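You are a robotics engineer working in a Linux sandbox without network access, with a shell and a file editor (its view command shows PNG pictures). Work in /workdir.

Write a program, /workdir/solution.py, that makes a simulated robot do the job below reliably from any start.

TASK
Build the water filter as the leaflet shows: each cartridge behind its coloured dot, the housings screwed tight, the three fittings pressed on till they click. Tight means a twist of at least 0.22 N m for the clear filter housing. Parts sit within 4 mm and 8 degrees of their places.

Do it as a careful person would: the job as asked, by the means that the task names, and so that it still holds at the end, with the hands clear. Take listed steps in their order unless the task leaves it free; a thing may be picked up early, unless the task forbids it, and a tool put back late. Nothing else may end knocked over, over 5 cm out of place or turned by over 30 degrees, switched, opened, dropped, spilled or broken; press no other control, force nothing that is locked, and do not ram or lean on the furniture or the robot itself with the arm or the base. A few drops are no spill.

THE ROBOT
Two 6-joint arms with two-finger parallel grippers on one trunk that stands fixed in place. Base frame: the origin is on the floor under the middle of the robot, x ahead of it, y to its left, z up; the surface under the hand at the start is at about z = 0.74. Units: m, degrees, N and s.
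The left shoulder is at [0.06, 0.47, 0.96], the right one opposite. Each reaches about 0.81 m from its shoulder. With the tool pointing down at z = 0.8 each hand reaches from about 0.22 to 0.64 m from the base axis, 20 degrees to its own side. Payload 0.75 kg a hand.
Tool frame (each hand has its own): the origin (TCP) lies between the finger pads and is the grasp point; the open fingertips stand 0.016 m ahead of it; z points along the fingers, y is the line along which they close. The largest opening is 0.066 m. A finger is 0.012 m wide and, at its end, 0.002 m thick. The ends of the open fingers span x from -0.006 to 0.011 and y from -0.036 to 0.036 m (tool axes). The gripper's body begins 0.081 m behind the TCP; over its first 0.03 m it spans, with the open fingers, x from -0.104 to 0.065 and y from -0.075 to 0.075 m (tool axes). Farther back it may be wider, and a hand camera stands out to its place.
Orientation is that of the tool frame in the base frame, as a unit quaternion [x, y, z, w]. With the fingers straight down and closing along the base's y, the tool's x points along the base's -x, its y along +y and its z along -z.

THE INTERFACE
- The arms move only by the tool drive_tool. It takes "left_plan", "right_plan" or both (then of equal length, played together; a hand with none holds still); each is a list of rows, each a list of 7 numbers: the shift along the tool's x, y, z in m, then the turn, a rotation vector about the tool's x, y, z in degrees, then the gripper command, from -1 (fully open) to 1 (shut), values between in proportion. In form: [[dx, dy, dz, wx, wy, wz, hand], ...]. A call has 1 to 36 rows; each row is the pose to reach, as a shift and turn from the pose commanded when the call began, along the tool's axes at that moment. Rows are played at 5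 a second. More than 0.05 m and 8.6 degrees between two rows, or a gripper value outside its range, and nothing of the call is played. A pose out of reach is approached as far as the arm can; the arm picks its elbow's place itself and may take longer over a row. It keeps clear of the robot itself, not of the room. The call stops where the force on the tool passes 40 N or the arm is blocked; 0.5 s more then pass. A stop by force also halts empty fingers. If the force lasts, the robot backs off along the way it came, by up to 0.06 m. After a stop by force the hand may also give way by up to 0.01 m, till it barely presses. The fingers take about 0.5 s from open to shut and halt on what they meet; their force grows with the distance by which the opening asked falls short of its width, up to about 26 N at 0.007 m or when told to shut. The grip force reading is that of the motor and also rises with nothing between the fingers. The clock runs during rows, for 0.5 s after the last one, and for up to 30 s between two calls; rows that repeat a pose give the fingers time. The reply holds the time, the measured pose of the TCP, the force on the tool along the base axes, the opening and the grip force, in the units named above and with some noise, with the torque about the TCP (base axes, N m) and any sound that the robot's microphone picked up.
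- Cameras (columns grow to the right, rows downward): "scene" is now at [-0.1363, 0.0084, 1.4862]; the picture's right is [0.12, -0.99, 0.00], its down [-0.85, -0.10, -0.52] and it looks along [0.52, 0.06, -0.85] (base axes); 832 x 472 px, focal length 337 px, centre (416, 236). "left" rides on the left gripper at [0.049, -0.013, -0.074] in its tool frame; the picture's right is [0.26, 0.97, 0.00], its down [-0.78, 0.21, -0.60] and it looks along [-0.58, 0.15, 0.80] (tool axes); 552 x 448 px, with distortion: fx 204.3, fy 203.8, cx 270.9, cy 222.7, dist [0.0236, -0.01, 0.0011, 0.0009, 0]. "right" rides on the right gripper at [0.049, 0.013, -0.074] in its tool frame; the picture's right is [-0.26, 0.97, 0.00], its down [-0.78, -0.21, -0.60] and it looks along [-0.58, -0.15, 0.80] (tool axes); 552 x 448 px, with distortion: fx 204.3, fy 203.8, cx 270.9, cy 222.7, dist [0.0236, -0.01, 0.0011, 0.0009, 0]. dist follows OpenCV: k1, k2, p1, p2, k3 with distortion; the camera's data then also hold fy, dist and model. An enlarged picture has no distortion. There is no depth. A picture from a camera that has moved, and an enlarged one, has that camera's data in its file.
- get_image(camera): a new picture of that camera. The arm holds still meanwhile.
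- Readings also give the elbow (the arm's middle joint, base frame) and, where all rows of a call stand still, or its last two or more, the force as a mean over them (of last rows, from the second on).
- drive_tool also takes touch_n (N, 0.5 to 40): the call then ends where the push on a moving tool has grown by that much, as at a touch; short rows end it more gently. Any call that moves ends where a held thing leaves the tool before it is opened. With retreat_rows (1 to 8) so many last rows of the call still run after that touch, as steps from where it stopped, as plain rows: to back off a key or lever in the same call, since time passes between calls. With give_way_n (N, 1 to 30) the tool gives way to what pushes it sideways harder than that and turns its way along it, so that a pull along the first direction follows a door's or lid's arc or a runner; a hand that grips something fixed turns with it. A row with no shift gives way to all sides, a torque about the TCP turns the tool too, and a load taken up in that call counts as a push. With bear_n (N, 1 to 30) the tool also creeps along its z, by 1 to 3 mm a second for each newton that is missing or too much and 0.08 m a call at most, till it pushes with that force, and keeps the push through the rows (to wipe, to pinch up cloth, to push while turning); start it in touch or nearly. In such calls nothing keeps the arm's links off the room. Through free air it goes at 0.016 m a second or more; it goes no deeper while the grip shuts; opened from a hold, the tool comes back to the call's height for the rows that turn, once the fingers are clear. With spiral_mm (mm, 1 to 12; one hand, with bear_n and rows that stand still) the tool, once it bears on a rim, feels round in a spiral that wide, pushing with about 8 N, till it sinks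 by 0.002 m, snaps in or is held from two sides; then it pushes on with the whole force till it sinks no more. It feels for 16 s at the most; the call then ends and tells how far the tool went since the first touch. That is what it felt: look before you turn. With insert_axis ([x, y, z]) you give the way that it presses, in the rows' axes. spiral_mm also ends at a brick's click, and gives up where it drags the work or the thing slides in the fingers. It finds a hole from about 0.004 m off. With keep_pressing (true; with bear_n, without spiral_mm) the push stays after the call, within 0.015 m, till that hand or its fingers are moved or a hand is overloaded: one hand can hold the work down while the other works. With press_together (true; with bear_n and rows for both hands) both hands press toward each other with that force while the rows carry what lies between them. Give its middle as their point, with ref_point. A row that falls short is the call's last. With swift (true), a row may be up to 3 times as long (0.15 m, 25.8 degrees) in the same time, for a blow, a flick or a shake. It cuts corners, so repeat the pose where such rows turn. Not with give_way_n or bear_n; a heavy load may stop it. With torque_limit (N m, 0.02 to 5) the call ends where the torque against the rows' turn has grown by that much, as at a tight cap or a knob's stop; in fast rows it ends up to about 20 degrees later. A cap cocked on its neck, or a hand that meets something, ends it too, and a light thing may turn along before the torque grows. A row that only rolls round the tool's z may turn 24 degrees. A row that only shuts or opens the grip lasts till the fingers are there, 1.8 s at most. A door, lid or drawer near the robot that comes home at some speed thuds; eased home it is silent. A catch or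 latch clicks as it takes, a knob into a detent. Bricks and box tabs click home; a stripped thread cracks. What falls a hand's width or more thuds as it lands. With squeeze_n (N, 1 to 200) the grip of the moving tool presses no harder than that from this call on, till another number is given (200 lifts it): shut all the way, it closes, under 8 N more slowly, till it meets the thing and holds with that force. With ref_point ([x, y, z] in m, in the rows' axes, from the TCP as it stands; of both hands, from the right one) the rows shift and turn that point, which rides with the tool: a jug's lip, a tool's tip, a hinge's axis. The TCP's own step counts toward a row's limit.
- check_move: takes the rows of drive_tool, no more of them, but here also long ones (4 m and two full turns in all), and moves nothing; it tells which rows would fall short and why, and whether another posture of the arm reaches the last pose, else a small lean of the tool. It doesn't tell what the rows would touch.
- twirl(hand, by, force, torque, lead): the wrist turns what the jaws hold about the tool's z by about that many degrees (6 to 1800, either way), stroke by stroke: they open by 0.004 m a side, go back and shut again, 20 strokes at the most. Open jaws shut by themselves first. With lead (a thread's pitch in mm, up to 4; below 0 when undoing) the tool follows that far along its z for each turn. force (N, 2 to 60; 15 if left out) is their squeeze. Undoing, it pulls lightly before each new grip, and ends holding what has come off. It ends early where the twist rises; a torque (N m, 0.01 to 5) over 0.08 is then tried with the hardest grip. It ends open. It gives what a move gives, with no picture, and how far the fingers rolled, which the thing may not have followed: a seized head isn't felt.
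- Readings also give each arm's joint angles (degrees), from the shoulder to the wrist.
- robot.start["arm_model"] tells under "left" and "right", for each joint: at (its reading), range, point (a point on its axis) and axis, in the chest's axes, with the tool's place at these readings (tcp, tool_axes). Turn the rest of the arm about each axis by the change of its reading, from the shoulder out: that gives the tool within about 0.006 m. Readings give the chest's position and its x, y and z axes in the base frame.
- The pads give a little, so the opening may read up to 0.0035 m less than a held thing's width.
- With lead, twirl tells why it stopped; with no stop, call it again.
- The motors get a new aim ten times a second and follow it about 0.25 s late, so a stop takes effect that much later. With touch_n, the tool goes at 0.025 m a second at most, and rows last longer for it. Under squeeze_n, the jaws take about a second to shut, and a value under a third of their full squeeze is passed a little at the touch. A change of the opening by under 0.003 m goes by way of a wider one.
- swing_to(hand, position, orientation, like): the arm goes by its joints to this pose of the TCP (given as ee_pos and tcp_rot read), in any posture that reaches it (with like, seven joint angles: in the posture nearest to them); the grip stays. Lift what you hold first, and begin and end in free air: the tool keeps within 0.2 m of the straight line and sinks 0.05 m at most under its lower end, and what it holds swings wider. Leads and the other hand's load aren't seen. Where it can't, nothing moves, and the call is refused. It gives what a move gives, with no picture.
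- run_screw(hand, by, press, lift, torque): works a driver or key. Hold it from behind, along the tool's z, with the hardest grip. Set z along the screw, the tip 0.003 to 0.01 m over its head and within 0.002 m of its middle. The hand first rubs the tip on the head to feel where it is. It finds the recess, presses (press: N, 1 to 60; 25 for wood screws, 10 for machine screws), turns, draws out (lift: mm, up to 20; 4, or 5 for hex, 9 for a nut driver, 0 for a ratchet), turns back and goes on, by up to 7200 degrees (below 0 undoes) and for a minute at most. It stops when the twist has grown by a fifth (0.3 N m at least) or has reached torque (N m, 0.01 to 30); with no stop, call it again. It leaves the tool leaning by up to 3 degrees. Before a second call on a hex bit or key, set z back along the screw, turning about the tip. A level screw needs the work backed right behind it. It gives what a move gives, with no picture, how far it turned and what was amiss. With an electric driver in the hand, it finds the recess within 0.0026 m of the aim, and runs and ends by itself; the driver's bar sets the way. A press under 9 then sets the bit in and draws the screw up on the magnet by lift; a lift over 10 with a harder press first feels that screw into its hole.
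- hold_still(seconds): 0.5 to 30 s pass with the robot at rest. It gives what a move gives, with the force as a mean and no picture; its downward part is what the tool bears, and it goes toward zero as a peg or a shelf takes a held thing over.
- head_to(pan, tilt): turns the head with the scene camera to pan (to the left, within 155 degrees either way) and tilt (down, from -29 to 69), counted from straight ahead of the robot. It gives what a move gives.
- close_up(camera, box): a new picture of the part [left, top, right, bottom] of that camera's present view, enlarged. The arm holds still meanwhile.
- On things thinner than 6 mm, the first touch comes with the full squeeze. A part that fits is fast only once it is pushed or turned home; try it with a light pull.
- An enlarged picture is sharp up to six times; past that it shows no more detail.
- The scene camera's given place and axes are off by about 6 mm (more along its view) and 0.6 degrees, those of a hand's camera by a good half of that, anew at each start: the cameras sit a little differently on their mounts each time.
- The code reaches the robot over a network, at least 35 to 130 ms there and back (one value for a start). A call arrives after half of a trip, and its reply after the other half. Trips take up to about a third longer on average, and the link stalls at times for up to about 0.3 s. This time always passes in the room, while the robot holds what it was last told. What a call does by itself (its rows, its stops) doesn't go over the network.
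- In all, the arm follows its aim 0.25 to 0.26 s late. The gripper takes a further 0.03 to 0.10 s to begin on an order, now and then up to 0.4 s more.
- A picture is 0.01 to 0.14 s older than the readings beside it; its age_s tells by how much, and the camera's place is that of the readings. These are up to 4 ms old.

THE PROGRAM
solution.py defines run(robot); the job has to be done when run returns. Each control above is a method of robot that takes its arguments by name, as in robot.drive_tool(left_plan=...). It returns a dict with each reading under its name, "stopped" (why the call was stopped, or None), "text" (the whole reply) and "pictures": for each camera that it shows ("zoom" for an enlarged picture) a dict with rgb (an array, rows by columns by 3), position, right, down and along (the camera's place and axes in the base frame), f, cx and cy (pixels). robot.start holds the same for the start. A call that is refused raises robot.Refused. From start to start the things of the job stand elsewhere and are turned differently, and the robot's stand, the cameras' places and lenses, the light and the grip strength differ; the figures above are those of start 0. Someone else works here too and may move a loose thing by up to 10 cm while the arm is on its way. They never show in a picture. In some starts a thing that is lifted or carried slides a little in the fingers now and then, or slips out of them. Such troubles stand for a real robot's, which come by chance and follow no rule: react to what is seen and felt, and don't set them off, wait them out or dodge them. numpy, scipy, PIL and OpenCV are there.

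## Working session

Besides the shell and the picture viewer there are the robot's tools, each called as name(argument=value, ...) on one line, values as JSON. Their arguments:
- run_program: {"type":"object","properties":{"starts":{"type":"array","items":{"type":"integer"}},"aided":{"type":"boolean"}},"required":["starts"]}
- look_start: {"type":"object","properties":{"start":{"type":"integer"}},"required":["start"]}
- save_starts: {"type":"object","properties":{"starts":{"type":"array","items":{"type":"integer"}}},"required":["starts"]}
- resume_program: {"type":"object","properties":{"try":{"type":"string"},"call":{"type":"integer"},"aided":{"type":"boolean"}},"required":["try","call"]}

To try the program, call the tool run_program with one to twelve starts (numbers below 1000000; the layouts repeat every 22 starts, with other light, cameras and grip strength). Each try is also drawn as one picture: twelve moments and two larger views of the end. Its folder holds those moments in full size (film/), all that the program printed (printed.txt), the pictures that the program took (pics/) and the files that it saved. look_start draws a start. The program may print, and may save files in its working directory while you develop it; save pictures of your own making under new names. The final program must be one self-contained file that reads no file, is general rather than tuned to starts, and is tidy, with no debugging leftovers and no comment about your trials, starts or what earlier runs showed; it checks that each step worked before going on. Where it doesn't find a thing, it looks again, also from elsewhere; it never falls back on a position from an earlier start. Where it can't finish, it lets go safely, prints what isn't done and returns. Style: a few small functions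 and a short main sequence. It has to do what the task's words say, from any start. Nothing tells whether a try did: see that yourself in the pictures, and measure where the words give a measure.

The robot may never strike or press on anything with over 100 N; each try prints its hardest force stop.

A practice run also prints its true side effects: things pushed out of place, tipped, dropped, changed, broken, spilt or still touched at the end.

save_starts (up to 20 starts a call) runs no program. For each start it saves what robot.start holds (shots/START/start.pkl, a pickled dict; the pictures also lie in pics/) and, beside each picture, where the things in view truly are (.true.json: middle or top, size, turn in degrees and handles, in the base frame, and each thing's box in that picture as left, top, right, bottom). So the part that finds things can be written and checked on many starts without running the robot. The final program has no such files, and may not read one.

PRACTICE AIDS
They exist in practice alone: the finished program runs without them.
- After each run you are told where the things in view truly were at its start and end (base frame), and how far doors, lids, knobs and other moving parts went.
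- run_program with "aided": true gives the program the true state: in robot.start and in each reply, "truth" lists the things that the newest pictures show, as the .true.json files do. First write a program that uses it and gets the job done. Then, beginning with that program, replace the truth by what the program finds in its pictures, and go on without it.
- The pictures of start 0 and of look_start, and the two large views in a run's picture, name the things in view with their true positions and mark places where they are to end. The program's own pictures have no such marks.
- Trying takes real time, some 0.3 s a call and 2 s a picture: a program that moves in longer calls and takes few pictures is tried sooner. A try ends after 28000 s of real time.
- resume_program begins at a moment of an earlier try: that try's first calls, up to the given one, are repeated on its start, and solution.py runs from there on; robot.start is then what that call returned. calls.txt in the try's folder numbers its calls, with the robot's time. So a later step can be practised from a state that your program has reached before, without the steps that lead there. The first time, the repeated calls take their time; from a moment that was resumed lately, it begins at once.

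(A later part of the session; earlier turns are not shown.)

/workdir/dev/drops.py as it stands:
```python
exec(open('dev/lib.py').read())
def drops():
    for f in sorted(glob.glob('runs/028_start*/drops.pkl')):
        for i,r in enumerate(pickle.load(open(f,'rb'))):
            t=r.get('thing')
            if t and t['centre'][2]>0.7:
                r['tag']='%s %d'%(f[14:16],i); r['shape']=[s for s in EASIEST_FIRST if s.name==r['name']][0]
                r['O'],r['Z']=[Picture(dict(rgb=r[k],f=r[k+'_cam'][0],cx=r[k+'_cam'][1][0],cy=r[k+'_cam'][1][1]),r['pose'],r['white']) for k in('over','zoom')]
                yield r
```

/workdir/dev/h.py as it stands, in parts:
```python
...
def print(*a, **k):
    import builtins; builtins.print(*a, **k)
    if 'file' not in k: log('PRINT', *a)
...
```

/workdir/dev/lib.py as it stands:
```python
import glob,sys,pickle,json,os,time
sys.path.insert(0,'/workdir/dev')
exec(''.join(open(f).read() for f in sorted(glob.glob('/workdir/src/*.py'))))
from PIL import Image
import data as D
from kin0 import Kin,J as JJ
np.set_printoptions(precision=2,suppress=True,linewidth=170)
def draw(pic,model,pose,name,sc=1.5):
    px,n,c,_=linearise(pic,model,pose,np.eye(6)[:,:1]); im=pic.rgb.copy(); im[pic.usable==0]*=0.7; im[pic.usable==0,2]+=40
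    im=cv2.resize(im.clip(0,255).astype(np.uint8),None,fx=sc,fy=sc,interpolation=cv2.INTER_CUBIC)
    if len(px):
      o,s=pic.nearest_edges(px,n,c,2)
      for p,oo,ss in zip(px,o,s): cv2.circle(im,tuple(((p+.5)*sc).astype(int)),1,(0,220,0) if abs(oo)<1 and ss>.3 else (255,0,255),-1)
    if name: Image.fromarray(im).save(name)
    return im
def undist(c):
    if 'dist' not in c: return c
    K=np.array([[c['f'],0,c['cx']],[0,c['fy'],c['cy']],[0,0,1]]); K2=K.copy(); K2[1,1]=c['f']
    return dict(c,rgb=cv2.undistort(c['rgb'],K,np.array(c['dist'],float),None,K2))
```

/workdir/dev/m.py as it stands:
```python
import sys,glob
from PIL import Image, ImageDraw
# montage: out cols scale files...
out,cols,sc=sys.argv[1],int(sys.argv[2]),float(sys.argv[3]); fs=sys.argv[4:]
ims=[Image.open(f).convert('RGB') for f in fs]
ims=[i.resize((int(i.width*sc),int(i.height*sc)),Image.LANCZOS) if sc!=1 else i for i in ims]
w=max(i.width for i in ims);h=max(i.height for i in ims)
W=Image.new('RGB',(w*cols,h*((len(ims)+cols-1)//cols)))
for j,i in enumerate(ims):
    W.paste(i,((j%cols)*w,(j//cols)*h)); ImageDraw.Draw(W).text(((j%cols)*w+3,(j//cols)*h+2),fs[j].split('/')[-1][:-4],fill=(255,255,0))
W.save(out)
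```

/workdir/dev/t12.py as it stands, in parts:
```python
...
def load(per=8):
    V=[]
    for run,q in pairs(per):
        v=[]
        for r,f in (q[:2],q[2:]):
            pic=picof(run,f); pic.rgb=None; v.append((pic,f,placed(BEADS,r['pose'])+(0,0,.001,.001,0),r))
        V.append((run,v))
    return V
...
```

```bash
cd /workdir && grep -E "STROKES|stroke |lower x|housing OK|PRINT|PLAN|STEP 1[0-9]|drive_tool|swing|carried" runs/031_start91/log.txt | awk '/STEP 9/{p=1} /STEP 10/{p=1} p' | cut -c1-220 | awk '!/fit/ || NR%2' | head -190; grep -h STROKES runs/031_*/log.txt | cut -d' ' -f2- | sort | uniq -c
```

```text
#438 STEP 10 screw housing real 1458 s
#438 STROKES right 35.0 [ 80. -20.]
#445   fit139 right housing OK q0.34 n155 chi0.9 [ 0.3  0.6  0.8  0.2 -0.4  0. ]
#449   stroke 100 sum 100 False 
#456   stroke 100 sum 200 False 
#458   fit143 right housing OK q0.33 n162 chi0.4 [-0.   0.6  0.2  0.1 -0.1  0. ]
#462   stroke 100 sum 299 False 
#464   fit144 right housing OK q0.34 n162 chi0.4 [ 0.2  0.5  0.4  0.2 -0.1  0. ]
#468   stroke 99 sum 399 False 
#470   fit147 right housing OK q0.34 n162 chi0.3 [ 0.6  0.4  0.1  0.1 -0.1  0. ]
#474   stroke 100 sum 498 False 
#476   fit148 right housing OK q0.34 n162 chi0.4 [ 0.1  0.2  0.3  0.1 -0.1  0. ]
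#480   stroke 100 sum 598 False 
#482   fit151 right housing OK q0.34 n164 chi0.1 [ 0.1  0.1  0.1  0.  -0.   0. ]
#486   stroke 100 sum 698 False 
#488   fit152 right housing OK q0.34 n163 chi0.4 [ 0.4  0.4  0.4  0.1 -0.1  0. ]
#492   stroke 100 sum 799 False 
#494   fit155 right housing OK q0.33 n162 chi0.2 [-0.3 -0.1  0.2 -0.   0.1 -0. ]
#498   stroke 101 sum 899 False 
#500   fit156 right housing OK q0.34 n162 chi0.2 [-0.2  0.   0.2  0.1  0.  -0. ]
#504   stroke 100 sum 999 False 
#506   fit159 right housing OK q0.34 n164 chi0.2 [-0.   0.3 -0.2  0.  -0.1  0. ]
#509     drive_tool ['stopped in row 19 (right hand): the torque grew by the amount asked C=M']
#510   stroke 85 sum 1084 True 
#516     drive_tool ['stopped in row 2 (right hand): the torque grew by the amount asked C=M']
#517   stroke 2 sum 1086 True 
#519   fit161 right housing OK q0.32 n164 chi0.5 [-0.2  0.4 -0.4  0.   0.   0. ]
#522     drive_tool ['stopped in row 3 (right hand): the torque grew by the amount asked C=M']
#523   stroke 2 sum 1088 True 
#525   fit163 right housing OK q0.33 n158 chi0.8 [ 0.7 -0.3 -0.1 -0.  -0.1 -0. ]
#525 STEP 11 install housing real 1853 s
#529 PLAN housing direct right [ 55. 310.  50.] [ 460.7 -248.   740. ] pick cost 0.8 of 10.3
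#535   fit165 right housing OK q0.44 n118 chi0.6 [ 0.3 -0.8  0.4 -0.1 -0.1 -0. ]
#541   carried housing foot at 179 sag 13
#543   fit168 right housing OK q0.32 n112 chi0.2 [-0.2  0.  -0.  -0.2 -0.3  0. ]
#550   fit171 right housing OK q0.32 n111 chi0.2 [-0.   0.1 -0.1  0.3  0.1 -0. ]
#550   fit173 right housing OK q0.32 n110 chi0.1 [-0.1  0.3 -0.1  0.4  0.2 -0. ]
#558   fit179 right housing OK q0.27 n92 chi0.9 [-1.1 -0.  -3.8  0.1  0.4  0.1]
#558 STEP 12 screw housing real 1966 s
#558 STROKES left 60.0 [330. 300.]
#565   fit181 left housing OK q0.20 n76 chi0.7 [-0.6 -1.  -0.9  0.2 -0.1 -0.2]
#570   stroke 30 sum 30 False 
#572   fit182 left housing OK q0.31 n120 chi0.5 [-0.4 -0.4 -0.4  0.1  0.1 -0. ]
#576   stroke 30 sum 60 False 
#578   fit185 left housing OK q0.33 n125 chi0.3 [ 0.5 -0.6  0.   0.1  0.1 -0.2]
#583   stroke 30 sum 90 False 
#585   fit186 left housing OK q0.31 n126 chi0.7 [ 0.1 -1.1 -0.2  0.   0.1 -0.1]
#589   stroke 30 sum 119 False 
#591   fit189 left housing OK q0.33 n122 chi0.4 [ 0.7 -1.1 -0.1  0.   0.1 -0.3]
#595   stroke 30 sum 149 False 
#597   fit190 left housing OK q0.31 n124 chi0.7 [ 1.1 -0.7  0.1  0.  -0.1 -0.1]
#601   stroke 30 sum 179 False 
#603   fit193 left housing OK q0.33 n125 chi0.5 [ 0.4 -0.9 -0.2  0.   0.2 -0.2]
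#607   stroke 30 sum 209 False 
#609   fit194 left housing OK q0.31 n125 chi0.5 [ 0.3 -0.2 -0.5  0.1 -0.  -0. ]
#613   stroke 30 sum 239 False 
#615   fit197 left housing OK q0.33 n123 chi0.5 [ 0.8 -1.5  0.3 -0.   0.1 -0.4]
#619   stroke 30 sum 269 False 
#621   fit198 left housing OK q0.30 n122 chi0.6 [ 0.8 -0.5 -0.2  0.   0.  -0.1]
#625   stroke 30 sum 299 False 
#627   fit201 left housing OK q0.32 n124 chi0.3 [ 1.2 -0.7 -0.1  0.1 -0.  -0.3]
#631   stroke 30 sum 328 False 
#633   fit202 left housing OK q0.33 n125 chi1.0 [ 1.  -1.5 -0.2 -0.   0.1 -0.2]
#637   stroke 30 sum 358 False 
#639   fit205 left housing OK q0.33 n124 chi0.4 [ 0.9 -1.5  0.   0.   0.1 -0.4]
#643   stroke 29 sum 387 False 
#645   fit206 left housing OK q0.32 n126 chi1.2 [ 1.5 -1.7  0.3  0.  -0.1 -0.2]
#651   stroke 30 sum 417 False 
#653   fit209 left housing OK q0.32 n120 chi0.6 [ 1.9 -1.1 -0.4  0.1 -0.  -0.4]
#658   stroke 30 sum 447 False 
#660   fit210 left housing OK q0.31 n127 chi1.3 [ 1.3 -2.  -0.1 -0.   0.1 -0.2]
#664   stroke 30 sum 477 False 
#666   fit213 left housing OK q0.33 n118 chi0.7 [ 1.9 -2.7  0.   0.   0.  -0.7]
#670   stroke 30 sum 507 False 
#672   fit214 left housing OK q0.33 n117 chi1.7 [ 2.3 -2.2  0.  -0.  -0.1 -0.3]
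#676   stroke 30 sum 536 False 
#678   fit217 left housing OK q0.33 n122 chi0.7 [ 2.4 -2.3 -0.1  0.1 -0.1 -0.7]
#682   stroke 30 sum 566 False 
#684   fit218 left housing OK q0.35 n127 chi1.6 [ 2.2 -1.9  0.1 -0.   0.  -0.2]
#688   stroke 30 sum 596 False 
#690   fit221 left housing OK q0.30 n118 chi0.4 [ 1.8 -0.5 -0.1  0.  -0.  -0.3]
#694   stroke 30 sum 626 False 
#696   fit222 left housing OK q0.34 n120 chi1.1 [ 1.8  0.6 -0.1 -0.   0.   0. ]
#700   stroke 29 sum 655 False 
#702   fit225 left housing OK q0.34 n124 chi0.4 [ 1.4  0.8  0.1 -0.   0.1  0.1]
#706   stroke 30 sum 685 False 
#708   fit226 left housing OK q0.31 n124 chi1.0 [ 1.7 -0.5  0.2 -0.  -0.  -0.1]
#712   stroke 30 sum 714 False 
#714   fit229 left housing OK q0.35 n124 chi0.5 [ 1.7  0.4 -0.2 -0.   0.1 -0.1]
#718   stroke 29 sum 744 False 
#720   fit230 left housing OK q0.35 n122 chi1.4 [ 2.5 -0.8  0.3 -0.1 -0.  -0.1]
#724   stroke 30 sum 774 False 
#726   fit231 left housing OK q0.33 n123 chi1.0 [ 0.2  1.3  0.3 -0.1  0.1  0.2]
#730   stroke 30 sum 804 False 
#736   stroke 29 sum 834 False 
#742   stroke 30 sum 863 False 
#750   stroke 30 sum 893 False 
#752   fit237 left housing OK q0.35 n118 chi0.6 [ 1.5  1.6 -0.2 -0.   0.1  0.2]
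#756   stroke 30 sum 923 False 
#758   fit238 left housing OK q0.36 n123 chi1.1 [ 2.  -0.2 -0.3 -0.  -0.1 -0.1]
#762   stroke 30 sum 953 False 
#764   fit239 left housing OK q0.35 n122 chi0.8 [ 0.9  0.2  0.4 -0.1  0.1  0. ]
#768   stroke 30 sum 982 False 
#770   fit240 left housing OK q0.34 n121 chi1.0 [ 1.5  0.9 -0.2  0.1  0.   0. ]
#774   stroke 30 sum 1012 False 
#776   fit243 left housing OK q0.35 n123 chi0.5 [ 2.  -0.4 -0.1 -0.  -0.  -0.2]
#780   stroke 30 sum 1042 False 
#782   fit244 left housing OK q0.30 n122 chi0.9 [ 1.2  0.6 -0.2 -0.   0.1  0. ]
#785     drive_tool ['stopped in row 6 (left hand): the torque grew by the amount asked C=M']
#786   stroke 29 sum 1071 True 
#788   fit246 left housing OK q0.25 n82 chi1.2 [ 2.   0.7 -0.6  0.1 -0.  -0. ]
#792     drive_tool ['stopped in row 3 (left hand): the torque grew by the amount asked C=M']
#793   stroke 3 sum 1074 True 
#795   fit248 left housing OK q0.27 n122 chi1.4 [-0.1  2.  -0.7  0.2  0.   0.2]
#799     drive_tool ['stopped in row 4 (left hand): the torque grew by the amount asked C=M']
#800   stroke 7 sum 1082 True 
#802   fit250 left housing OK q0.29 n121 chi1.0 [-0.   1.1 -0.8  0.  -0.   0.1]
#802 STEP 13 install housing real 2843 s
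#808 PLAN housing direct right [25. 20. 10.] [ 586.7 -313.1  740. ] pick cost 0.4 of 2.8
#814   fit252 right housing OK q0.45 n193 chi1.2 [ 0.3  0.1  1.   0.1 -0.1 -0. ]
#820   carried housing foot at 182 sag 11
#822   fit255 right housing OK q0.33 n156 chi1.3 [ 1.9  0.7  0.1  0.4 -0.5  0. ]
#828   fit259 right housing OK q0.32 n157 chi0.4 [ 0.3  0.1  0.   0.1 -0.4  0. ]
#828   fit261 right housing OK q0.32 n157 chi0.1 [ 0.3  0.1  0.   0.1 -0.4  0. ]
#836   fit266 right housing OK q0.32 n192 chi0.5 [-0.8 -0.4 -1.2 -0.2  0.4 -0. ]
#836 STEP 14 screw housing real 2969 s
#836 STROKES right 25.0 [ 80. -20.]
#843   fit268 right housing OK q0.32 n199 chi1.0 [-0.1  0.8  0.5 -0.4  0.2  0. ]
#847   stroke 100 sum 100 False 
#849   fit269 right housing OK q0.31 n192 chi0.6 [-0.   0.3  0.1  0.1 -0.2 -0. ]
#854   stroke 99 sum 199 False 
#856   fit272 right housing OK q0.31 n198 chi0.6 [-0.5 -0.3  0.1 -0.2  0.2 -0. ]
#860   stroke 101 sum 300 False 
#862   fit273 right housing OK q0.32 n198 chi0.7 [-0.4 -0.1 -0.1 -0.3  0.2 -0. ]
#866   stroke 100 sum 400 False 
#868   fit276 right housing OK q0.31 n195 chi0.6 [-0.3 -0.2 -0.1 -0.2  0.2 -0. ]
#872   stroke 100 sum 500 False 
#874   fit277 right housing OK q0.30 n198 chi0.5 [-0.3 -0.4  0.3 -0.2  0.1 -0. ]
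#878   stroke 100 sum 600 False 
#880   fit280 right housing OK q0.30 n197 chi0.3 [-0.2 -0.2  0.  -0.1  0.1 -0. ]
#884   stroke 100 sum 700 False 
#886   fit281 right housing OK q0.32 n195 chi0.3 [-0.  -0.2  0.3 -0.   0.1  0. ]
#890   stroke 100 sum 799 False 
#892   fit284 right housing OK q0.32 n198 chi0.3 [-0.1 -0.1  0.4 -0.   0.1 -0. ]
#896   stroke 100 sum 900 False 
#898   fit285 right housing OK q0.30 n195 chi0.4 [-0.  -0.5  0.1 -0.2  0.   0. ]
#902   stroke 100 sum 1000 False 
#904   fit288 right housing OK q0.30 n197 chi0.4 [-0.2 -0.2  0.2 -0.1  0.1 -0. ]
#907     drive_tool ['stopped in row 18 (right hand): the torque grew by the amount asked C=M']
#908   stroke 82 sum 1083 True 
#910   fit290 right housing OK q0.29 n183 chi0.9 [ 0.4  0.6 -0.6  0.2 -0.3 -0. ]
#914     drive_tool ['stopped in row 3 (right hand): the torque grew by the amount asked C=M']
#915   stroke 5 sum 1088 True 
#917   fit292 right housing OK q0.30 n195 chi0.6 [-0.  -0.5 -0.3 -0.1  0.1  0. ]
#920     drive_tool ['stopped in row 3 (right hand): the torque grew by the amount asked C=M']
#921   stroke 7 sum 1095 True 
#923 STEP 15 install elbow real 3451 s
#927 PLAN elbow RELAY  [393.9  93.7 740. ] yaw 36 left [  0. 340.  60.] [356.3  59.1 740. ] pick cost 0.3 of 14.9
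#939   carried elbow foot at 59 sag 10
#949 PLAN elbow direct left [ 55. 230.  45.] [394.  95. 740.] pick cost 1.2 of 10.2
#965   carried elbow foot at 72 sag 12
#966     drive_tool ['left hand out of reach, : row 3 (row 3: joint 2 at its end (1 is at the shoulder); short by 0.009 m and 2.0 degrees)']
#968     drive_tool ['left hand out of reach, : row 1 (row 1: joint 2 at its end (1 is at the shoulder); short by 0.007 m and 0.0 degrees)']
#969     drive_tool ['left hand out of reach, : row 1 (row 1: joint 2 at its end (1 is at the shoulder); short by 0.006 m and 0.0 degrees)']
#971     drive_tool ['left hand out of reach, : row 1 (row 1: joint 2 at its end (1 is at the shoulder); short by 0.006 m and 0.0 degrees)']
#972     drive_tool ['left hand out of reach, : row 1 (row 1: joint 2 at its end (1 is at the shoulder); short by 0.006 m and 0.0 degrees)']
#973     drive_tool ['left hand out of reach, : row 1 (row 1: joint 2 at its end (1 is at the shoulder); short by 0.005 m and 0.0 degrees)']
#974     drive_tool ['left hand out of reach, : row 1 (row 1: joint 2 at its end (1 is at the shoulder); short by 0.005 m and 0.0 degrees)']
#975     drive_tool ['left hand out of reach, : row 1 (row 1: joint 2 at its end (1 is at the shoulder); short by 0.008 m and 0.0 degrees)']
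#976     drive_tool ['left hand out of reach, : row 1 (row 1: joint 2 at its end (1 is at the shoulder); short by 0.008 m and 0.0 degrees)']
#977     drive_tool ['left hand out of reach, : row 1 (row 1: joint 2 at its end (1 is at the shoulder); short by 0.008 m and 0.0 degrees)']
#978     drive_tool ['left hand out of reach, : row 1 (row 1: joint 2 at its end (1 is at the shoulder); short by 0.008 m and 0.0 degrees)']
#979     drive_tool ['left hand out of reach, : row 1 (row 1: joint 2 at its end (1 is at the shoulder); short by 0.008 m and 0.0 degrees)']
#980     drive_tool ['left hand out of reach, : row 1 (row 1: joint 2 at its end (1 is at the shoulder); short by 0.007 m and 0.0 degrees)']
#981     drive_tool ['left hand out of reach, : row 1 (row 1: joint 2 at its end (1 is at the shoulder); short by 0.007 m and 0.0 degrees)']
#982     drive_tool ['left hand out of reach, : row 1 (row 1: joint 2 at its end (1 is at the shoulder); short by 0.006 m and 1.0 degrees)']
#982   lower x12 [-11.7   7.8   4.9] [-31.  82.  23. -56.  59.  87.] lead [ 3.5 -2.9 12.  -0.8 -1.3  0.5] F [ 1.4 -1.2 -0.2]
#982 PRINT setback: the hand does not get where it should
#984   carried elbow foot at 78 sag 22
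#997 PRINT setback: no way is found to carry the elbow
#1000 PRINT setback: no way is found to carry the elbow
#1002 PRINT setback: no way is found to carry the elbow
#1004 PRINT setback: no way is found to carry the elbow
#1006 PRINT setback: no way is found to carry the elbow
#1008 PRINT setback: no way is found to carry the elbow
#1010 PRINT setback: no way is found to carry the elbow
#1012 PRINT setback: no way is found to carry the elbow
#1013 PRINT Not done: the elbow is not in place
      1 STROKES left 15.0 [   0. -100.]
      1 STROKES left 15.0 [330. 230.]
      1 STROKES left 15.0 [340. 240.]
      1 STROKES left 20.0 [350. 250.]
      1 STROKES left 25.0 [   0. -100.]
      1 STROKES left 25.0 [ 10. -90.]
      1 STROKES left 30.0 [ 10. -90.]
      1 STROKES left 35.0 [   0. -100.]
      1 STROKES left 35.0 [  0. -90.]
      2 STROKES left 35.0 [ 10. -90.]
      1 STROKES left 40.0 [   0. -100.]
      1 STROKES left 40.0 [  0. -80.]
      1 STROKES left 40.0 [  0. -90.]
      1 STROKES left 45.0 [  0. -90.]
      1 STROKES left 45.0 [350. 280.]
      1 STROKES left 60.0 [330. 300.]
      1 STROKES left 60.0 [350. 290.]
      1 STROKES right 15.0 [ 90. -10.]
      2 STROKES right 15.0 [110.  10.]
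      2 STROKES right 15.0 [130.  30.]
      1 STROKES right 25.0 [ 80. -20.]
      1 STROKES right 25.0 [100.   0.]
      3 STROKES right 30.0 [ 90. -10.]
      1 STROKES right 30.0 [100.   0.]
      1 STROKES right 35.0 [ 80. -20.]
      1 STROKES right 35.0 [ 90. -10.]
      2 STROKES right 40.0 [90.  0.]
      1 STROKES right 45.0 [70.  0.]
      1 STROKES right 45.0 [90.  0.]
      1 STROKES right 50.0 [80. 10.]
```

```bash
cd /workdir && cat dev/mock.py | head -120; ls shots | tr '\n' ' '; cat dev/t15.py; python3 - <<'E'
import pickle
s=pickle.load(open('shots/0/start.pkl','rb')); print(s['arm_model']['left']['range'])
import json,glob
for k in range(22):
    try: T=json.load(open(glob.glob('shots/%d/pics/*scene*.true.json'%k)[0]))
    except Exception as e: print(k,e); continue
    T=T if isinstance(T,list) else T.get('things',T)
    print(k,[(t['centre'],t['yaw']) for t in T if 'base' in t['name']])
E
```

```text
# smoke test of solution.py on a kinematic stand-in: python3 dev/mock.py START
import pickle,json,sys,os,copy
G={}; exec(compile(open('/workdir/solution.py').read(),'solution.py','exec'),G); globals().update({k:v for k,v in G.items() if not k.startswith('__')})
st=int(sys.argv[1]); os.makedirs('/tmp/mock%d'%st,exist_ok=True); os.chdir('/tmp/mock%d'%st)
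class Mock:
    class Refused(Exception): pass
    def __init__(s):
        s.start=pickle.load(open(f'/workdir/shots/{st}/start.pkl','rb')); s.things=json.load(open(f'/workdir/shots/{st}/pics/000_scene.true.json'))['things']
        s.r={k:v for k,v in s.start.items()}; s.r['text']=''; s.T={h:frame(s.r[h+'_ee_pos'],Rotation.from_quat(s.r[h+'_tcp_rot']).as_rotvec()) for h in('left','right')}; s.held=0.03
    def out(s):
        for h,T in s.T.items(): s.r[h+'_ee_pos']=T[:3,3].tolist(); s.r[h+'_tcp_rot']=Rotation.from_matrix(T[:3,:3]).as_quat().tolist()
        return dict(s.r)
    def drive_tool(s,**k):
        json.dumps(k)
        for h in s.T:
            rows=k.get(h+'_plan')
            if rows:
                assert len(rows)<=36; P=[np.eye(4)]+[frame(r[:3],np.radians(r[3:6])) for r in rows]
                for a,b in zip(P,P[1:]): d=difference(b,a); assert norm(d[:3])<.05 and norm(d[3:])<.15,d
                s.T[h]=s.T[h]@P[-1]; s.r[h+'_gripper_width']=max((1-rows[-1][6])*.033,s.held)
        return s.out()
    def swing_to(s,hand,position,orientation,like): s.T[hand]=frame(position,Rotation.from_quat(orientation).as_rotvec()); s.r[hand+'_joint angles']=like; return s.out()
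    def close_up(s,camera,box): return {'text':'','pictures':{'zoom':s.start['pictures'][camera]}}
    def __getattr__(s,n): return lambda **k:(json.dumps(k),s.out())[1]
m=Mock()
def fakefit(picture,model,pose,spread):
    linearise(picture,model,pose,spread); f=Fit(pose,np.zeros(6),np.eye(6)*.1,.5,.5); G.get('LAST',{})['f']=f,spread; return f
G['fit']=fakefit; G['draw']=lambda *a:None

_pick=pick
def pick(b,part,g): m.held=part.shape.grip_width-.001; return _pick(b,part,g)
G['pick']=pick
def truth_parts(T):
    for t in T:
        for sh in EASIEST_FIRST+[BASE]:
            if sh.name in t['name']:
                yaw=radians(t['yaw']+{ELBOW:180,BASE:90}.get(sh,0)); off={'elbow':.0077,'spout':.0225}.get(sh.name,0)
                yield sh,frame((t['centre'][0]-off*np.cos(yaw),t['centre'][1]-off*np.sin(yaw),TABLE),UP*yaw)
import glob
f=glob.glob(f'/workdir/runs/018_start{st+22}/truth.pkl'); TP=list(truth_parts(pickle.load(open(f[0],'rb')) if f else m.things))
def fb(b):
    for sh,T in TP:
        t=b.base if sh is BASE else [p for p in b.parts if p.shape is sh and p.anchor is None][0]; t.put(T,deviations(1,1))
    b.origin=b.base.pose(); b.dots=np.eye(3)*9
G['find_base']=fb; G['survey']=lambda *a:None; G['read_base']=lambda *a:True
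_bear=Arm.bear
def bear(a,force,*r,**k):
    _bear(a,force,*r,**k); h=G['LAST']['b'].held(a); dz=(G['LAST'].get('z') or TABLE)-h[0].pose()[2,3] if h else -.004
    m.T[a.side]=raised(m.T[a.side],dz); a.read(m.out()); a.command=a.reading; return True
Arm.bear=bear
_insert=insert
def insert(b,p,seat,place): G['LAST']['z']=seat_pose(seat)[2,3]; r=_insert(b,p,seat,place); G['LAST']['z']=None; return r
G['insert']=insert
G['stroke']=lambda arm,axis,angle:(20,True) if G['LAST'].update(k=G['LAST'].get('k',0)+1) or G['LAST']['k']%3==1 else (0.1,True)
if len(sys.argv)>2: Bench.look=lambda *a:True; G['save_state']=lambda b:None
run(m)
0 1 10 11 12 13 14 15 16 17 18 19 2 3 4 5 6 7 8 9 # least cost at each seat over base positions
exec(open('dev/lib.py').read())
if len(sys.argv)>1: HOUSING.grip_height=float(sys.argv[1])/1000; STROKE_RISE=.108-HOUSING.grip_height
class R: start=pickle.load(open('shots/0/start.pkl','rb'))
for x,y in ((.579,-.135),(.597,-.089),(.59,-.15),(.615,-.15),(.615,-.09),(.615,0),(.6,.09),(.44,-.15),(.44,0),(.44,.09)):
  if 1:
    b=Bench(R); b.base.put(frame((x,y,TABLE)),np.zeros(6)); b.origin=b.base.pose(); out=[]
    def do(shape,at,yaw,clear):
        p=b.missing(shape)[0]; goal=b.base.pose()@frame(at,UP*(yaw or 0))
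        c=b.station_costs(p,goal[:3,3],clear+.02)+np.roll(own_costs(shape),steps_of(yaw or 0),1); a,t,z=np.unravel_index(c.argmin(),c.shape)
        out.append('%s%s%.0f'%('lr'[a],'%d,%d='%(t*5,z*10) if shape.tubes else '',min(c.min(),99))); p.put(frame(at,UP*(yaw or 0)),np.zeros(6),b.base); return p
    for k in (1,0,2): do(RING,(*BOSSES[k],.028),None,.027)
    for k in (1,0,2): do(CARTRIDGES[k],(*BOSSES[k],.0435),None,.012)
    for k in (1,0,2): do(CAP,(*BOSSES[k],.138),None,.006)
    for k in (1,0,2):
        h=do(HOUSING,(*BOSSES[k],.0395),None,.111)
        try: a,t,z=plan_strokes(b,h,LEAST_STROKE_TILT); out.append('s%d'%((len(z)-1)*10))
        except Setback: out.append('sXX')
    for sh,yaw in ((ELBOW,np.pi/2),(KNOB,None),(SPOUT,-np.pi/2)): do(sh,(*STUBS[sh.name],.028),yaw,.012)
    print(x,y,*out)
[[-175.0, 175.0], [-104.0, 70.0], [0.0, 0.0], [2.0, 178.0], [-175.0, 175.0], [-105.0, 126.0], [-175.0, 175.0]]
0 [([0.507, 0.076, 0.767], -89.0)]
1 [([0.495, -0.04, 0.767], -90.0)]
2 [([0.529, 0.025, 0.767], -90.0)]
3 [([0.579, -0.135, 0.767], -92.0)]
4 [([0.507, 0.043, 0.767], -89.0)]
5 [([0.545, 0.01, 0.767], -90.0)]
6 [([0.492, -0.019, 0.767], -89.0)]
7 [([0.448, -0.006, 0.767], -89.0)]
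8 [([0.504, -0.131, 0.767], -89.0)]
9 [([0.55, -0.043, 0.767], -89.0)]
10 [([0.495, -0.09, 0.767], -90.0)]
11 [([0.489, -0.089, 0.767], -89.0)]
12 [([0.495, 0.01, 0.767], -90.0)]
13 [([0.484, -0.04, 0.767], -90.0)]
14 [([0.497, 0.05, 0.767], -91.0)]
15 [([0.495, -0.04, 0.767], -90.0)]
16 [([0.52, 0.011, 0.767], -89.0)]
17 [([0.597, -0.089, 0.767], -90.0)]
18 [([0.538, 0.028, 0.767], -91.0)]
19 [([0.495, -0.04, 0.767], -90.0)]
20 list index out of range
21 list index out of range
```

```bash
cd /workdir && time python3 dev/t15.py; grep -E "STEP 11|STEP 12|PLAN|PRINT|carried|swing|FORGET|lower x|stopped" runs/031_start104/log.txt | awk '/STEP 11/{p=1} p' | head -30 | cut -c1-200
```

```text
0.579 -0.135 r4 r5 r3 r2 r6 r1 r4 r5 r4 r3 s100 l6 s40 r2 s100 l50,280=8 r4 r40,330=4
0.597 -0.089 r5 l7 r3 r3 l5 r2 r5 r7 r4 r5 s90 l5 s50 r3 s80 l60,270=8 r4 r40,330=4
0.59 -0.15 r4 r5 r3 r2 r5 r1 r4 r5 r4 r3 s100 r7 sXX r2 s100 l55,280=10 r4 r40,330=4
0.615 -0.15 r4 r7 r3 r2 r6 r2 r5 r6 r4 r4 s90 r10 sXX r3 s90 l0,0=99 r4 r40,330=4
0.615 -0.09 r5 l99 r4 r3 l6 r2 r5 r7 r4 r6 s70 l6 s40 r3 s80 l50,280=9 r4 r40,330=4
0.615 0 l99 l5 r5 r5 l3 r3 r7 l5 r5 l10 s50 l4 s70 r4 s70 l55,270=7 r5 r45,340=5
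0.6 0.09 l5 l4 r8 l3 l2 r5 l5 l4 l7 l5 s90 l3 s80 r5 s60 l55,270=7 l4 l40,320=4
0.44 -0.15 r2 r2 r2 r0 r1 r0 r2 r3 r2 r1 s100 r2 s100 r1 s100 l35,280=8 r4 r40,320=4
0.44 0 l3 l2 r2 l2 l1 r1 l4 l3 r3 r2 s100 l1 s100 r1 s100 l60,270=8 r4 r40,330=4
0.44 0.09 l2 l2 l3 l1 l0 r2 l3 l2 l4 l1 s100 l1 s100 r3 s100 l60,270=8 l4 l40,320=4
#499 STEP 11 install housing real 1732 s
#503 PLAN housing direct left [ 60. 270.   0.] [ 438.2 -165.3  740. ] pick cost 6.7 of 11.6
#515   carried housing foot at 129 sag 37
#516   carried housing foot at 210 sag 19
#517   carried housing foot at 190 sag 12
#532 STEP 12 screw housing real 1829 s
#602     drive_tool ['stopped in row 20 (left hand): the torque grew by the amount asked C=M']
#611     drive_tool ['stopped in row 3 (left hand): the torque grew by the amount asked C=M']
#619     drive_tool ['stopped in row 3 (left hand): the torque grew by the amount asked C=M']
#626 FORGET knob [ 319.7 -245.7  740. ]
#626 FORGET spout [ 318.8 -110.9  740. ]
#698 PLAN housing direct right [25. 30. 10.] [ 569.7 -200.3  740. ] pick cost 0.4 of 3.1
#711   carried housing foot at 168 sag 24
#800     drive_tool ['stopped in row 19 (right hand): the torque grew by the amount asked C=M']
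#807     drive_tool ['stopped in row 3 (right hand): the torque grew by the amount asked C=M']
#815     drive_tool ['stopped in row 3 (right hand): the torque grew by the amount asked C=M']
#884 PLAN elbow RELAY  [335.   20.2 740. ] yaw 56 right [  0. 140. 280.] [ 406.  -246.1  740. ] pick cost 1.3 of 13.9
#897   carried elbow foot at 61 sag 9
#907 FORGET spout [ 293. -136.  740.]
#981 PLAN elbow direct left [ 55. 240.  36.] [335.3  21.1 740. ] pick cost 1.3 of 7.9
#996   carried elbow foot at 182 sag 18
#1003     drive_tool ['the left tool went since the first touch: [-0.0005, 0.0005, -0.0009]', 'heard: snap', 'stopped in row 6 (left hand): sank C=M']
#1083 PLAN knob direct right [ 35. 160. 190.] [ 321.1 -245.9  740. ] pick cost 1.2 of 4.6
#1094 PRINT setback: the knob is not in the fingers
#1174 PLAN knob direct right [ 35. 160. 190.] [ 321.1 -245.2  740. ] pick cost 1.2 of 4.6
#1183 PRINT setback: the knob is not in the fingers
#1255 PLAN knob direct right [ 40. 150. 200.] [ 321.3 -241.2  740. ] pick cost 1.2 of 4.9
#1270   carried knob foot at 190 sag 10
#1279     drive_tool ['the right tool went since the first touch: [-0.0001, -0.0004, -0.001]', 'heard: snap', 'stopped in row 6 (right hand): sank C=M']
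#1287 FORGET spout [ 292.7 -209.   740. ]
real	0m15.065s
user	0m13.855s
sys	0m0.646s
```

```bash
cd /workdir && grep -E "spout|PRINT|STEP" runs/031_start104/log.txt | awk '/STEP 13/{p=1} p' | cut -c1-200 | head -120; ls runs/031_start104/pics | wc -l; python3 dev/m.py /tmp/a.jpg 2 0.9 runs/031_start104/film/1[01]*.png
```

```text
#622 STEP 13 install housing real 2221 s
#626   judge spout 0.05/0.06 [ 314.2 -114.2] -34 f742
#626 FORGET spout [ 318.8 -110.9  740. ]
#627   judge spout 0.23/0.25 [ 541.  -167.1] -5 f742
#627   judge spout 0.27/0.35 [ 534.7 -212.7] 162 f742
#627   judge spout 0.20/0.26 [610.9  65.4] 173 f742
#627   judge spout 0.16/0.20 [615.4 -41.3] -169 f742
#628   judge spout 0.21/0.20 [ 540.4 -167.5] -13 f1958
#629   judge spout 0.10/0.14 [611.9  63.7] -166 f1958
#629   judge spout 0.25/0.21 [ 499.4 -373.9] -161 f742
#629   judge spout 0.21/0.21 [ 539.6 -166.8] -6 f742
#629   judge spout 0.18/0.22 [ 349.  -363.5] 45 f742
#630   judge spout 0.17/0.23 [792.8 233.3] 10 f1958
#631   judge spout 0.14/0.12 [ 498.6 -373. ] 95 f1945
#636   judge spout 0.09/0.10 [447.7  -1. ] 105 f198
#636   judge spout 0.09/0.12 [439.8  46.4] 94 f198
#636   judge spout 0.08/0.09 [446.9  34.4] 100 f198
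#636   judge spout 0.08/0.09 [446.2  18. ] 110 f198
#636   judge spout 0.11/0.14 [440.6  43.1] 103 f198
#636   judge spout 0.08/0.08 [447.9  -3.2] 104 f198
#636   judge spout 0.09/0.12 [438.5  31.5] 96 f198
#636   judge spout 0.09/0.10 [445.8  19.2] 110 f198
#641   judge spout 0.16/0.20 [ 617.9 -304. ] -85 f227
#641   judge spout 0.00/0.00 [ 600.6 -180.7] 107 f227
#641   judge spout 0.23/0.29 [ 618.6 -316. ] -72 f227
#641   judge spout 0.00/0.00 [ 598.3 -169.6] 98 f227
#642   judge spout 0.19/0.25 [ 623.  -317.8] -75 f1207
#642   judge spout 0.19/0.24 [ 620.6 -305.3] -84 f1207
#642   judge spout 0.00/0.00 [ 599.9 -177.7] 98 f227
#642   judge spout 0.21/0.27 [ 618.3 -311.9] -72 f227
#642   judge spout 0.15/0.19 [ 616.5 -300. ] -84 f227
#642   judge spout 0.19/0.21 [ 647.3 -333.1] 120 f227
#647   judge spout 0.16/0.18 [610.2 213. ] -14 f264
#647   judge spout 0.20/0.25 [595. 214.] -10 f264
#647   judge spout 0.19/0.25 [575.7 215.9] -11 f264
#647   judge spout 0.18/0.23 [562.3 217.1] -2 f264
#648   judge spout 0.12/0.14 [593.  209.3] -5 f1058
#649   judge spout 0.08/0.10 [579.5 216.1] 175 f1045
#649   judge spout 0.08/0.10 [566.3 217.4] 175 f1045
#649   judge spout 0.17/0.19 [608.4 213.2] -14 f264
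#649   judge spout 0.20/0.26 [591.6 214.2] -10 f264
#649   judge spout 0.14/0.15 [618.2 211.5] -13 f264
#649   judge spout 0.19/0.25 [561.4 217.1] -2 f264
#654   judge spout 0.17/0.21 [597.1  49.1] 154 f198
#654   judge spout 0.27/0.35 [616.8  45.3] -7 f198
#654   judge spout 0.00/0.00 [583.6  69.9] 85 f198
#654   judge spout 0.23/0.25 [592.3 146.5] -167 f198
#655   judge spout 0.12/0.16 [613.1  45.4] -5 f1036
#656   judge spout 0.10/0.10 [594.6 142.3] -171 f1021
#656   judge spout 0.21/0.27 [605.3  48. ] -7 f198
#656   judge spout 0.00/0.00 [619.3  62.1] -3 f198
#656   judge spout 0.17/0.22 [594.  50.] -171 f198
#656   judge spout 0.26/0.35 [615.5  45.6] -7 f198
#657   judge spout 0.12/0.16 [613.7  45.2] -5 f1036
#657   judge spout 0.11/0.14 [601.1  47.3] 180 f1036
#665   judge spout 0.21/0.25 [ 555.7 -160.4] -25 f198
#665   judge spout 0.16/0.21 [ 694.7 -228.3] 146 f198
#665   judge spout 0.17/0.19 [ 607.1 -185.5] -133 f198
#665   judge spout 0.18/0.23 [ 687.5 -224.2] 146 f198
#666   judge spout 0.13/0.12 [ 557.9 -162.2] -34 f849
#666   judge spout 0.27/0.33 [ 573.9 -370.6] -18 f198
#666   judge spout 0.24/0.33 [ 495.5 -448. ] 63 f198
#666   judge spout 0.21/0.24 [ 556.6 -160.8] -25 f198
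#666   judge spout 0.24/0.21 [ 576.7 -442.1] -58 f198
#667   judge spout 0.17/0.15 [ 576.6 -368.8] -60 f1047
#668   judge spout 0.15/0.13 [ 499.  -446.1] 60 f1078
#669   judge spout 0.15/0.13 [ 578.7 -443.8] -40 f1109
#674   judge spout 0.00/0.00 [589.2 157.9] 101 f210
#674   judge spout 0.00/0.00 [510.2 149.3] -86 f210
#674   judge spout 0.00/0.00 [582.2  81.3] -106 f210
#674   judge spout 0.00/0.00 [510.3 161.5] -86 f210
#674   judge spout 0.00/0.00 [603. 355.] 82 f210
#674   judge spout 0.25/0.27 [ 506.5 -369.4] 79 f210
#674   judge spout 0.21/0.26 [ 577.9 -413.3] 110 f210
#674   judge spout 0.26/0.35 [ 574.5 -363.8] -100 f210
#675   judge spout 0.13/0.15 [ 576.7 -367.7] -20 f551
#676   judge spout 0.13/0.14 [ 505.7 -368.7] 0 f578
#681   judge spout 0.28/0.25 [ 292.  -137.5] 91 f203
#681   judge spout 0.21/0.28 [ 283.4 -160.6] 91 f203
#681   judge spout 0.24/0.32 [ 296.1 -249.1] 89 f203
#681   judge spout 0.23/0.20 [ 282.1 -139.8] -86 f203
#682   judge spout 0.25/0.25 [ 292.6 -136.4] 91 f506
#682   judge spout 0.17/0.14 [ 283.2 -137.4] -86 f506
#683   judge spout 0.24/0.26 [ 292.7 -251.6] 90 f535
#684   judge spout 0.24/0.24 [ 292.6 -136.6] 91 f487
#684   judge spout 0.17/0.15 [ 283.1 -137.1] -86 f487
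#685   judge spout 0.18/0.23 [ 284.  -160.8] 90 f544
#685   judge spout 0.16/0.15 [ 354.2 -365.9] 106 f203
#685   judge spout 0.25/0.23 [ 421.2 -364. ] 80 f203
#685   judge spout 0.13/0.16 [ 355.  -432.5] -85 f203
#685   judge spout 0.29/0.25 [ 292.  -137.1] 91 f203
#686   judge spout 0.25/0.26 [ 292.9 -136. ] -94 f503
#687   judge spout 0.13/0.12 [ 421.6 -363.2] 83 f899
#692   judge spout 0.20/0.19 [594.1  99.7] 90 f198
#692   judge spout 0.12/0.14 [591.   86.3] -165 f198
#692   judge spout 0.12/0.10 [600.5 104.4] -155 f198
#692   judge spout 0.23/0.22 [ 550.6 -163.4] 52 f198
#693   judge spout 0.18/0.18 [ 554.6 -165.6] 61 f931
#694   judge spout 0.12/0.11 [596.6 102.6] 30 f979
#694   judge spout 0.11/0.10 [596.8 102.9] -145 f979
#694   judge spout 0.13/0.16 [595.3  85.6] -159 f979
#694   judge spout 0.21/0.27 [780.4 300.8] -135 f198
#694   judge spout 0.21/0.19 [594.1  99.7] 90 f198
#694   judge spout 0.23/0.30 [ 421.4 -359.6] 51 f198
#694   judge spout 0.20/0.17 [ 508.5 -371.1] 90 f198
#695   judge spout 0.14/0.17 [ 423.8 -359.4] 65 f565
#727 STEP 14 screw housing real 2645 s
#818 STEP 15 install elbow real 3127 s
#822   judge spout 0.20/0.26 [609.3 -25.7] 159 f742
#822   judge spout 0.20/0.27 [ 611.7 -117.7] -105 f742
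#822   judge spout 0.22/0.29 [606.7 194.7] 8 f742
#822   judge spout 0.24/0.30 [613.5  53.4] -15 f742
#823   judge spout 0.17/0.23 [612.4  54.1] 10 f1934
#824   judge spout 0.18/0.24 [610.7 194.7] 10 f1934
#825   judge spout 0.15/0.20 [ 614.1 -117.3] 176 f1945
#826   judge spout 0.12/0.15 [613.2 -26.8] -170 f1945
#826   judge spout 0.22/0.28 [ 416.2 -432.2] 1 f742
#826   judge spout 0.25/0.27 [612.6  53.3] -15 f742
#826   judge spout 0.22/0.30 [ 612.2 -117.6] -116 f742
#827   judge spout 0.18/0.24 [795.7 233.5] 10 f1958
1046
```

View /tmp/a.jpg

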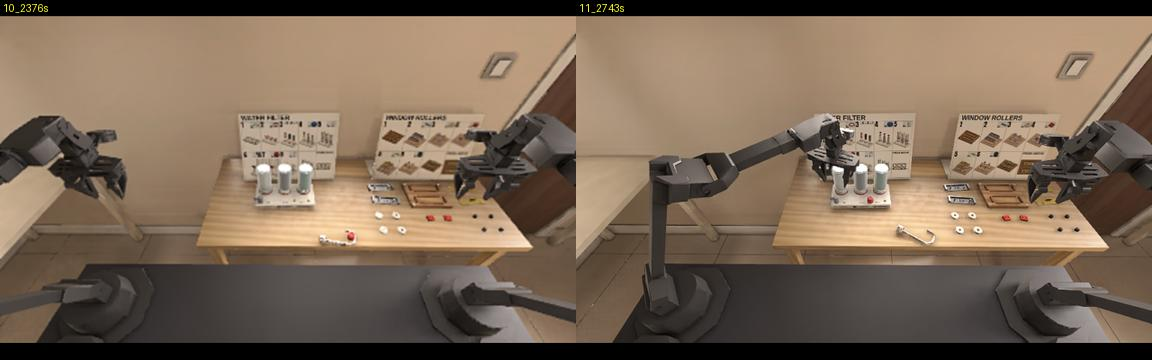

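```bash
cd /workdir && grep -E "spout|PRINT|STEP|END" runs/031_start104/log.txt | awk '/STEP 17/{p=1} p' | cut -c1-200 | grep -vE "0\.(0|1)[0-9]/" | head -70; tail -5 runs/031_start104/log.txt; cat dev/t16.py; ls runs/031_start104/pics/*zoom.png | sed 's/.*\///' | sort -n | tail -130 | tr '\n' ' '
```

```text
#1283 STEP 17 install spout real 5040 s
#1287 FORGET spout [ 292.7 -209.   740. ]
#1287   judge spout 0.22/0.29 [606.8 195.5] 9 f742
#1287   judge spout 0.21/0.23 [610.7  65.9] 173 f742
#1287   judge spout 0.21/0.27 [ 705.5 -212.5] -10 f742
#1291   judge spout 0.26/0.31 [613.2  53.6] -13 f742
#1291   judge spout 0.22/0.28 [ 417.7 -432.1] 1 f742
#1304   judge spout 0.20/0.25 [ 360.7 -342.3] -40 f228
#1304   judge spout 0.25/0.24 [ 507.1 -318.6] 80 f228
#1306   judge spout 0.22/0.21 [ 362.1 -375. ] -36 f228
#1306   judge spout 0.20/0.25 [ 361.6 -345.2] -44 f228
#1306   judge spout 0.21/0.27 [ 361.2 -410.3] 14 f228
#1317   judge spout 0.23/0.30 [605.4  48.6] -7 f198
#1317   judge spout 0.21/0.22 [601.1 -65.5] 156 f198
#1317   judge spout 0.27/0.34 [611.2  47.6] -7 f198
#1320   judge spout 0.23/0.30 [607.1  48.1] -7 f198
#1329   judge spout 0.26/0.33 [ 346.3 -137.9] -91 f198
#1329   judge spout 0.23/0.30 [ 338.2 -154.5] 60 f198
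#1329   judge spout 0.29/0.39 [ 333.  -160.5] 60 f198
#1331   judge spout 0.20/0.25 [ 347.8 -137.7] -110 f533
#1331   judge spout 0.20/0.24 [ 347.8 -137.7] -109 f533
#1333   judge spout 0.24/0.32 [ 343.4 -136. ] -93 f198
#1333   judge spout 0.23/0.30 [ 338.8 -153.3] 60 f198
#1333   judge spout 0.26/0.23 [ 575.8 -367.7] -67 f198
#1333   judge spout 0.22/0.30 [ 332.3 -163.1] 59 f198
#1342   judge spout 0.23/0.27 [ 504.6 -369.5] 80 f211
#1342   judge spout 0.23/0.30 [ 514.2 -369.4] 79 f211
#1349   judge spout 0.29/0.39 [ 302.  -241.6] 79 f203
#1350   judge spout 0.22/0.29 [ 633.2 -209.6] 5 f1048
#1352   judge spout 0.27/0.23 [ 571.8 -374.3] -71 f203
#1358   judge spout 0.22/0.29 [ 420.7 -359.1] 65 f198
#1358   judge spout 0.22/0.19 [ 508.8 -370.4] 94 f198
#1358   judge spout 0.22/0.19 [ 562.  -445.9] 121 f198
#1358   judge spout 0.23/0.30 [ 563.5 -409.4] 141 f198
#1364 PRINT setback: no spout is to be seen
#1367   fit272 scene spout BAD q0.10 n254 chi1.0 [-0.2  0.3  1.7  0.8  2.4 -4.5]
#1367 FORGET spout [477.4 -85.  768. ]
#1368   judge spout 0.23/0.30 [607.6 195.7] 9 f742
#1368   judge spout 0.21/0.24 [610.8  65.9] 173 f742
#1371   judge spout 0.26/0.31 [613.3  53.5] -13 f742
#1371   judge spout 0.21/0.28 [ 417.7 -432. ] 1 f742
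#1383   judge spout 0.30/0.28 [ 507.6 -321.2] 81 f228
#1385   judge spout 0.22/0.21 [ 362.2 -376. ] -36 f228
#1385   judge spout 0.21/0.27 [ 361.5 -410.4] 14 f228
#1391   judge spout 0.20/0.26 [588.7 215.3] -10 f265
#1391   judge spout 0.21/0.28 [601.9 205.6] -2 f265
#1394   judge spout 0.22/0.29 [618.  204.4] -1 f265
#1399   judge spout 0.26/0.35 [610.2  47.3] -7 f198
#1399   judge spout 0.21/0.25 [599.1 -64.3] 156 f198
#1401   judge spout 0.21/0.21 [601. -66.] 155 f198
#1401 PRINT call cap
#1401 END real 5463 s began 19195 cpu 1190
#1401   judge spout 0.18/0.24 [610.8  47.3] 1 f198
#1401   judge spout 0.21/0.21 [601. -66.] 155 f198
#1401   judge spout 0.17/0.22 [593.7 -47.5] 170 f198
#1401 PRINT call cap
#1401 END real 5463 s began 19195 cpu 1190
# offline test of finding fallen parts: python3 dev/t16.py k n
exec(open('dev/drops.py').read())
class R: start=pickle.load(open('shots/0/start.pkl','rb'))
OUT=pickle.load(open('/tmp/fallen_poses.pkl','rb'))
class Cam:
    arm=None
    def __init__(s,r): s.r=r
    def picture(s,points):
        px=s.r['Z'].project(points); return s.r['Z'] if px.min()>-10 and (px.max(0)<np.array(s.r['Z'].rgb.shape[1::-1])+10).all() else s.r['O']
J=[]; _judge=judge
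def judge(p,sh,spot,bl): r=_judge(p,sh,spot,bl); J.append((p,r)); return r
todo=[r for r in drops() if r['thing']['tilt']>20 or r['shape'] in(ELBOW,KNOB) or r['tag'][-2:]==' 0']
if len(sys.argv)>3: todo=[r for r in todo if any(a in r['tag']+' '+r['shape'].name for a in sys.argv[3:])]
for r in todo[int(sys.argv[1])::int(sys.argv[2])]:
    t=r['thing']; sh=r['shape']; J.clear()
    b=Bench(R); b.base.put(r['base'],deviations(1,1)); b.origin=r['origin']; t0=time.time(); b.upset={sh}
    for u in r['truth']:
        for s in EASIEST_FIRST:
            if s.name in u['name'] and u['tilt']<5 and u['centre'][2]>.7 and u['centre'][0]>0 and b.missing(s) and u['centre']!=t['centre']:
                yaw=radians(u['yaw']+{ELBOW:180}.get(s,0)); off={'elbow':.0077,'spout':.0225}.get(s.name,0)
                b.missing(s)[0].put(frame((u['centre'][0]-off*np.cos(yaw),u['centre'][1]-off*np.sin(yaw),TABLE),UP*yaw),deviations(1,1))
    for p in b.loose(): p.sureness=0
    mine=b.missing(sh); b.parts=[p for p in b.parts if p.anchor is not None or p.shape is sh]
    survey(b,Cam(r)); c=np.array(t['centre'][:2])
    f=lambda shape,T:'%d:%.0fmm'%(([sh]+[v for v in FALLEN if v.upright is sh]).index(shape),1000*norm(T[:2,3]-c))
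    near=[(p is r['Z'],s) for p,s in J if s.shape.upright is sh and norm(s.pose[:2,3]-c)<.04]
    print(r['tag'],sh.name,t['tilt'],'%.0fs'%(time.time()-t0),'FOUND',[f(p.shape,p.pose())+' dyaw%.0f'%np.degrees(wrapped(yaw_of(p.pose())-yaw_of(OUT[r['tag']][1]))) for p in mine if p.anchor is not None],
          'near',' '.join('%s%s=%.2f/%.2f'%('Z'*z,f(s.shape,s.pose),s.credence,s.sureness) for z,s in sorted(near,key=lambda a:(-a[0],-a[1].credence))[:4]),'| false %.2f'%max([s.sureness for p,s in J if s.shape.upright is sh and norm(s.pose[:2,3]-c)>.04 and not any(norm(s.pose[:2,3]-q.foot()[:2])<.01 for q in b.loose() if q not in mine)]+[0]),flush=True)
1233_zoom.png 1234_zoom.png 1235_zoom.png 1236_zoom.png 1240_zoom.png 1241_zoom.png 1242_zoom.png 1243_zoom.png 1251_zoom.png 1254_zoom.png 1261_zoom.png 1262_zoom.png 1263_zoom.png 1264_zoom.png 1265_zoom.png 1266_zoom.png 1267_zoom.png 1268_zoom.png 1269_zoom.png 1270_zoom.png 1274_zoom.png 1275_zoom.png 1279_zoom.png 1280_zoom.png 1281_zoom.png 1282_zoom.png 1283_zoom.png 1284_zoom.png 1288_zoom.png 1289_zoom.png 1290_zoom.png 1291_zoom.png 1292_zoom.png 1293_zoom.png 1297_zoom.png 1298_zoom.png 1299_zoom.png 1300_zoom.png 1301_zoom.png 1309_zoom.png 1310_zoom.png 1311_zoom.png 1312_zoom.png 1313_zoom.png 1314_zoom.png 1318_zoom.png 1319_zoom.png 1323_zoom.png 1324_zoom.png 1325_zoom.png 1326_zoom.png 1333_zoom.png 1336_zoom.png 1339_zoom.png 1346_zoom.png 1348_zoom.png 1356_zoom.png 1357_zoom.png 1361_zoom.png 1362_zoom.png 1363_zoom.png 1364_zoom.png 1365_zoom.png 1366_zoom.png 1367_zoom.png 1368_zoom.png 1373_zoom.png 1374_zoom.png 1378_zoom.png 1379_zoom.png 1380_zoom.png 1381_zoom.png 1385_zoom.png 1386_zoom.png 1387_zoom.png 1391_zoom.png 1392_zoom.png 1393_zoom.png 1394_zoom.png 1395_zoom.png 1396_zoom.png 1403_zoom.png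 1404_zoom.png 1405_zoom.png 1406_zoom.png 1407_zoom.png 1408_zoom.png 1409_zoom.png 1410_zoom.png 1411_zoom.png 1412_zoom.png 1416_zoom.png 1417_zoom.png 1418_zoom.png 1419_zoom.png 1423_zoom.png 1424_zoom.png 1425_zoom.png 1427_zoom.png 1428_zoom.png 1429_zoom.png 1433_zoom.png 1434_zoom.png 1435_zoom.png 1436_zoom.png 1437_zoom.png 1442_zoom.png 1443_zoom.png 1444_zoom.png 1445_zoom.png 1446_zoom.png 1447_zoom.png 1448_zoom.png 1449_zoom.png 1453_zoom.png 1454_zoom.png 1458_zoom.png 1459_zoom.png 1460_zoom.png 1461_zoom.png 1462_zoom.png 1466_zoom.png 1467_zoom.png 1468_zoom.png 1469_zoom.png 1470_zoom.png 1474_zoom.png 1475_zoom.png 1476_zoom.png 1477_zoom.png 
```

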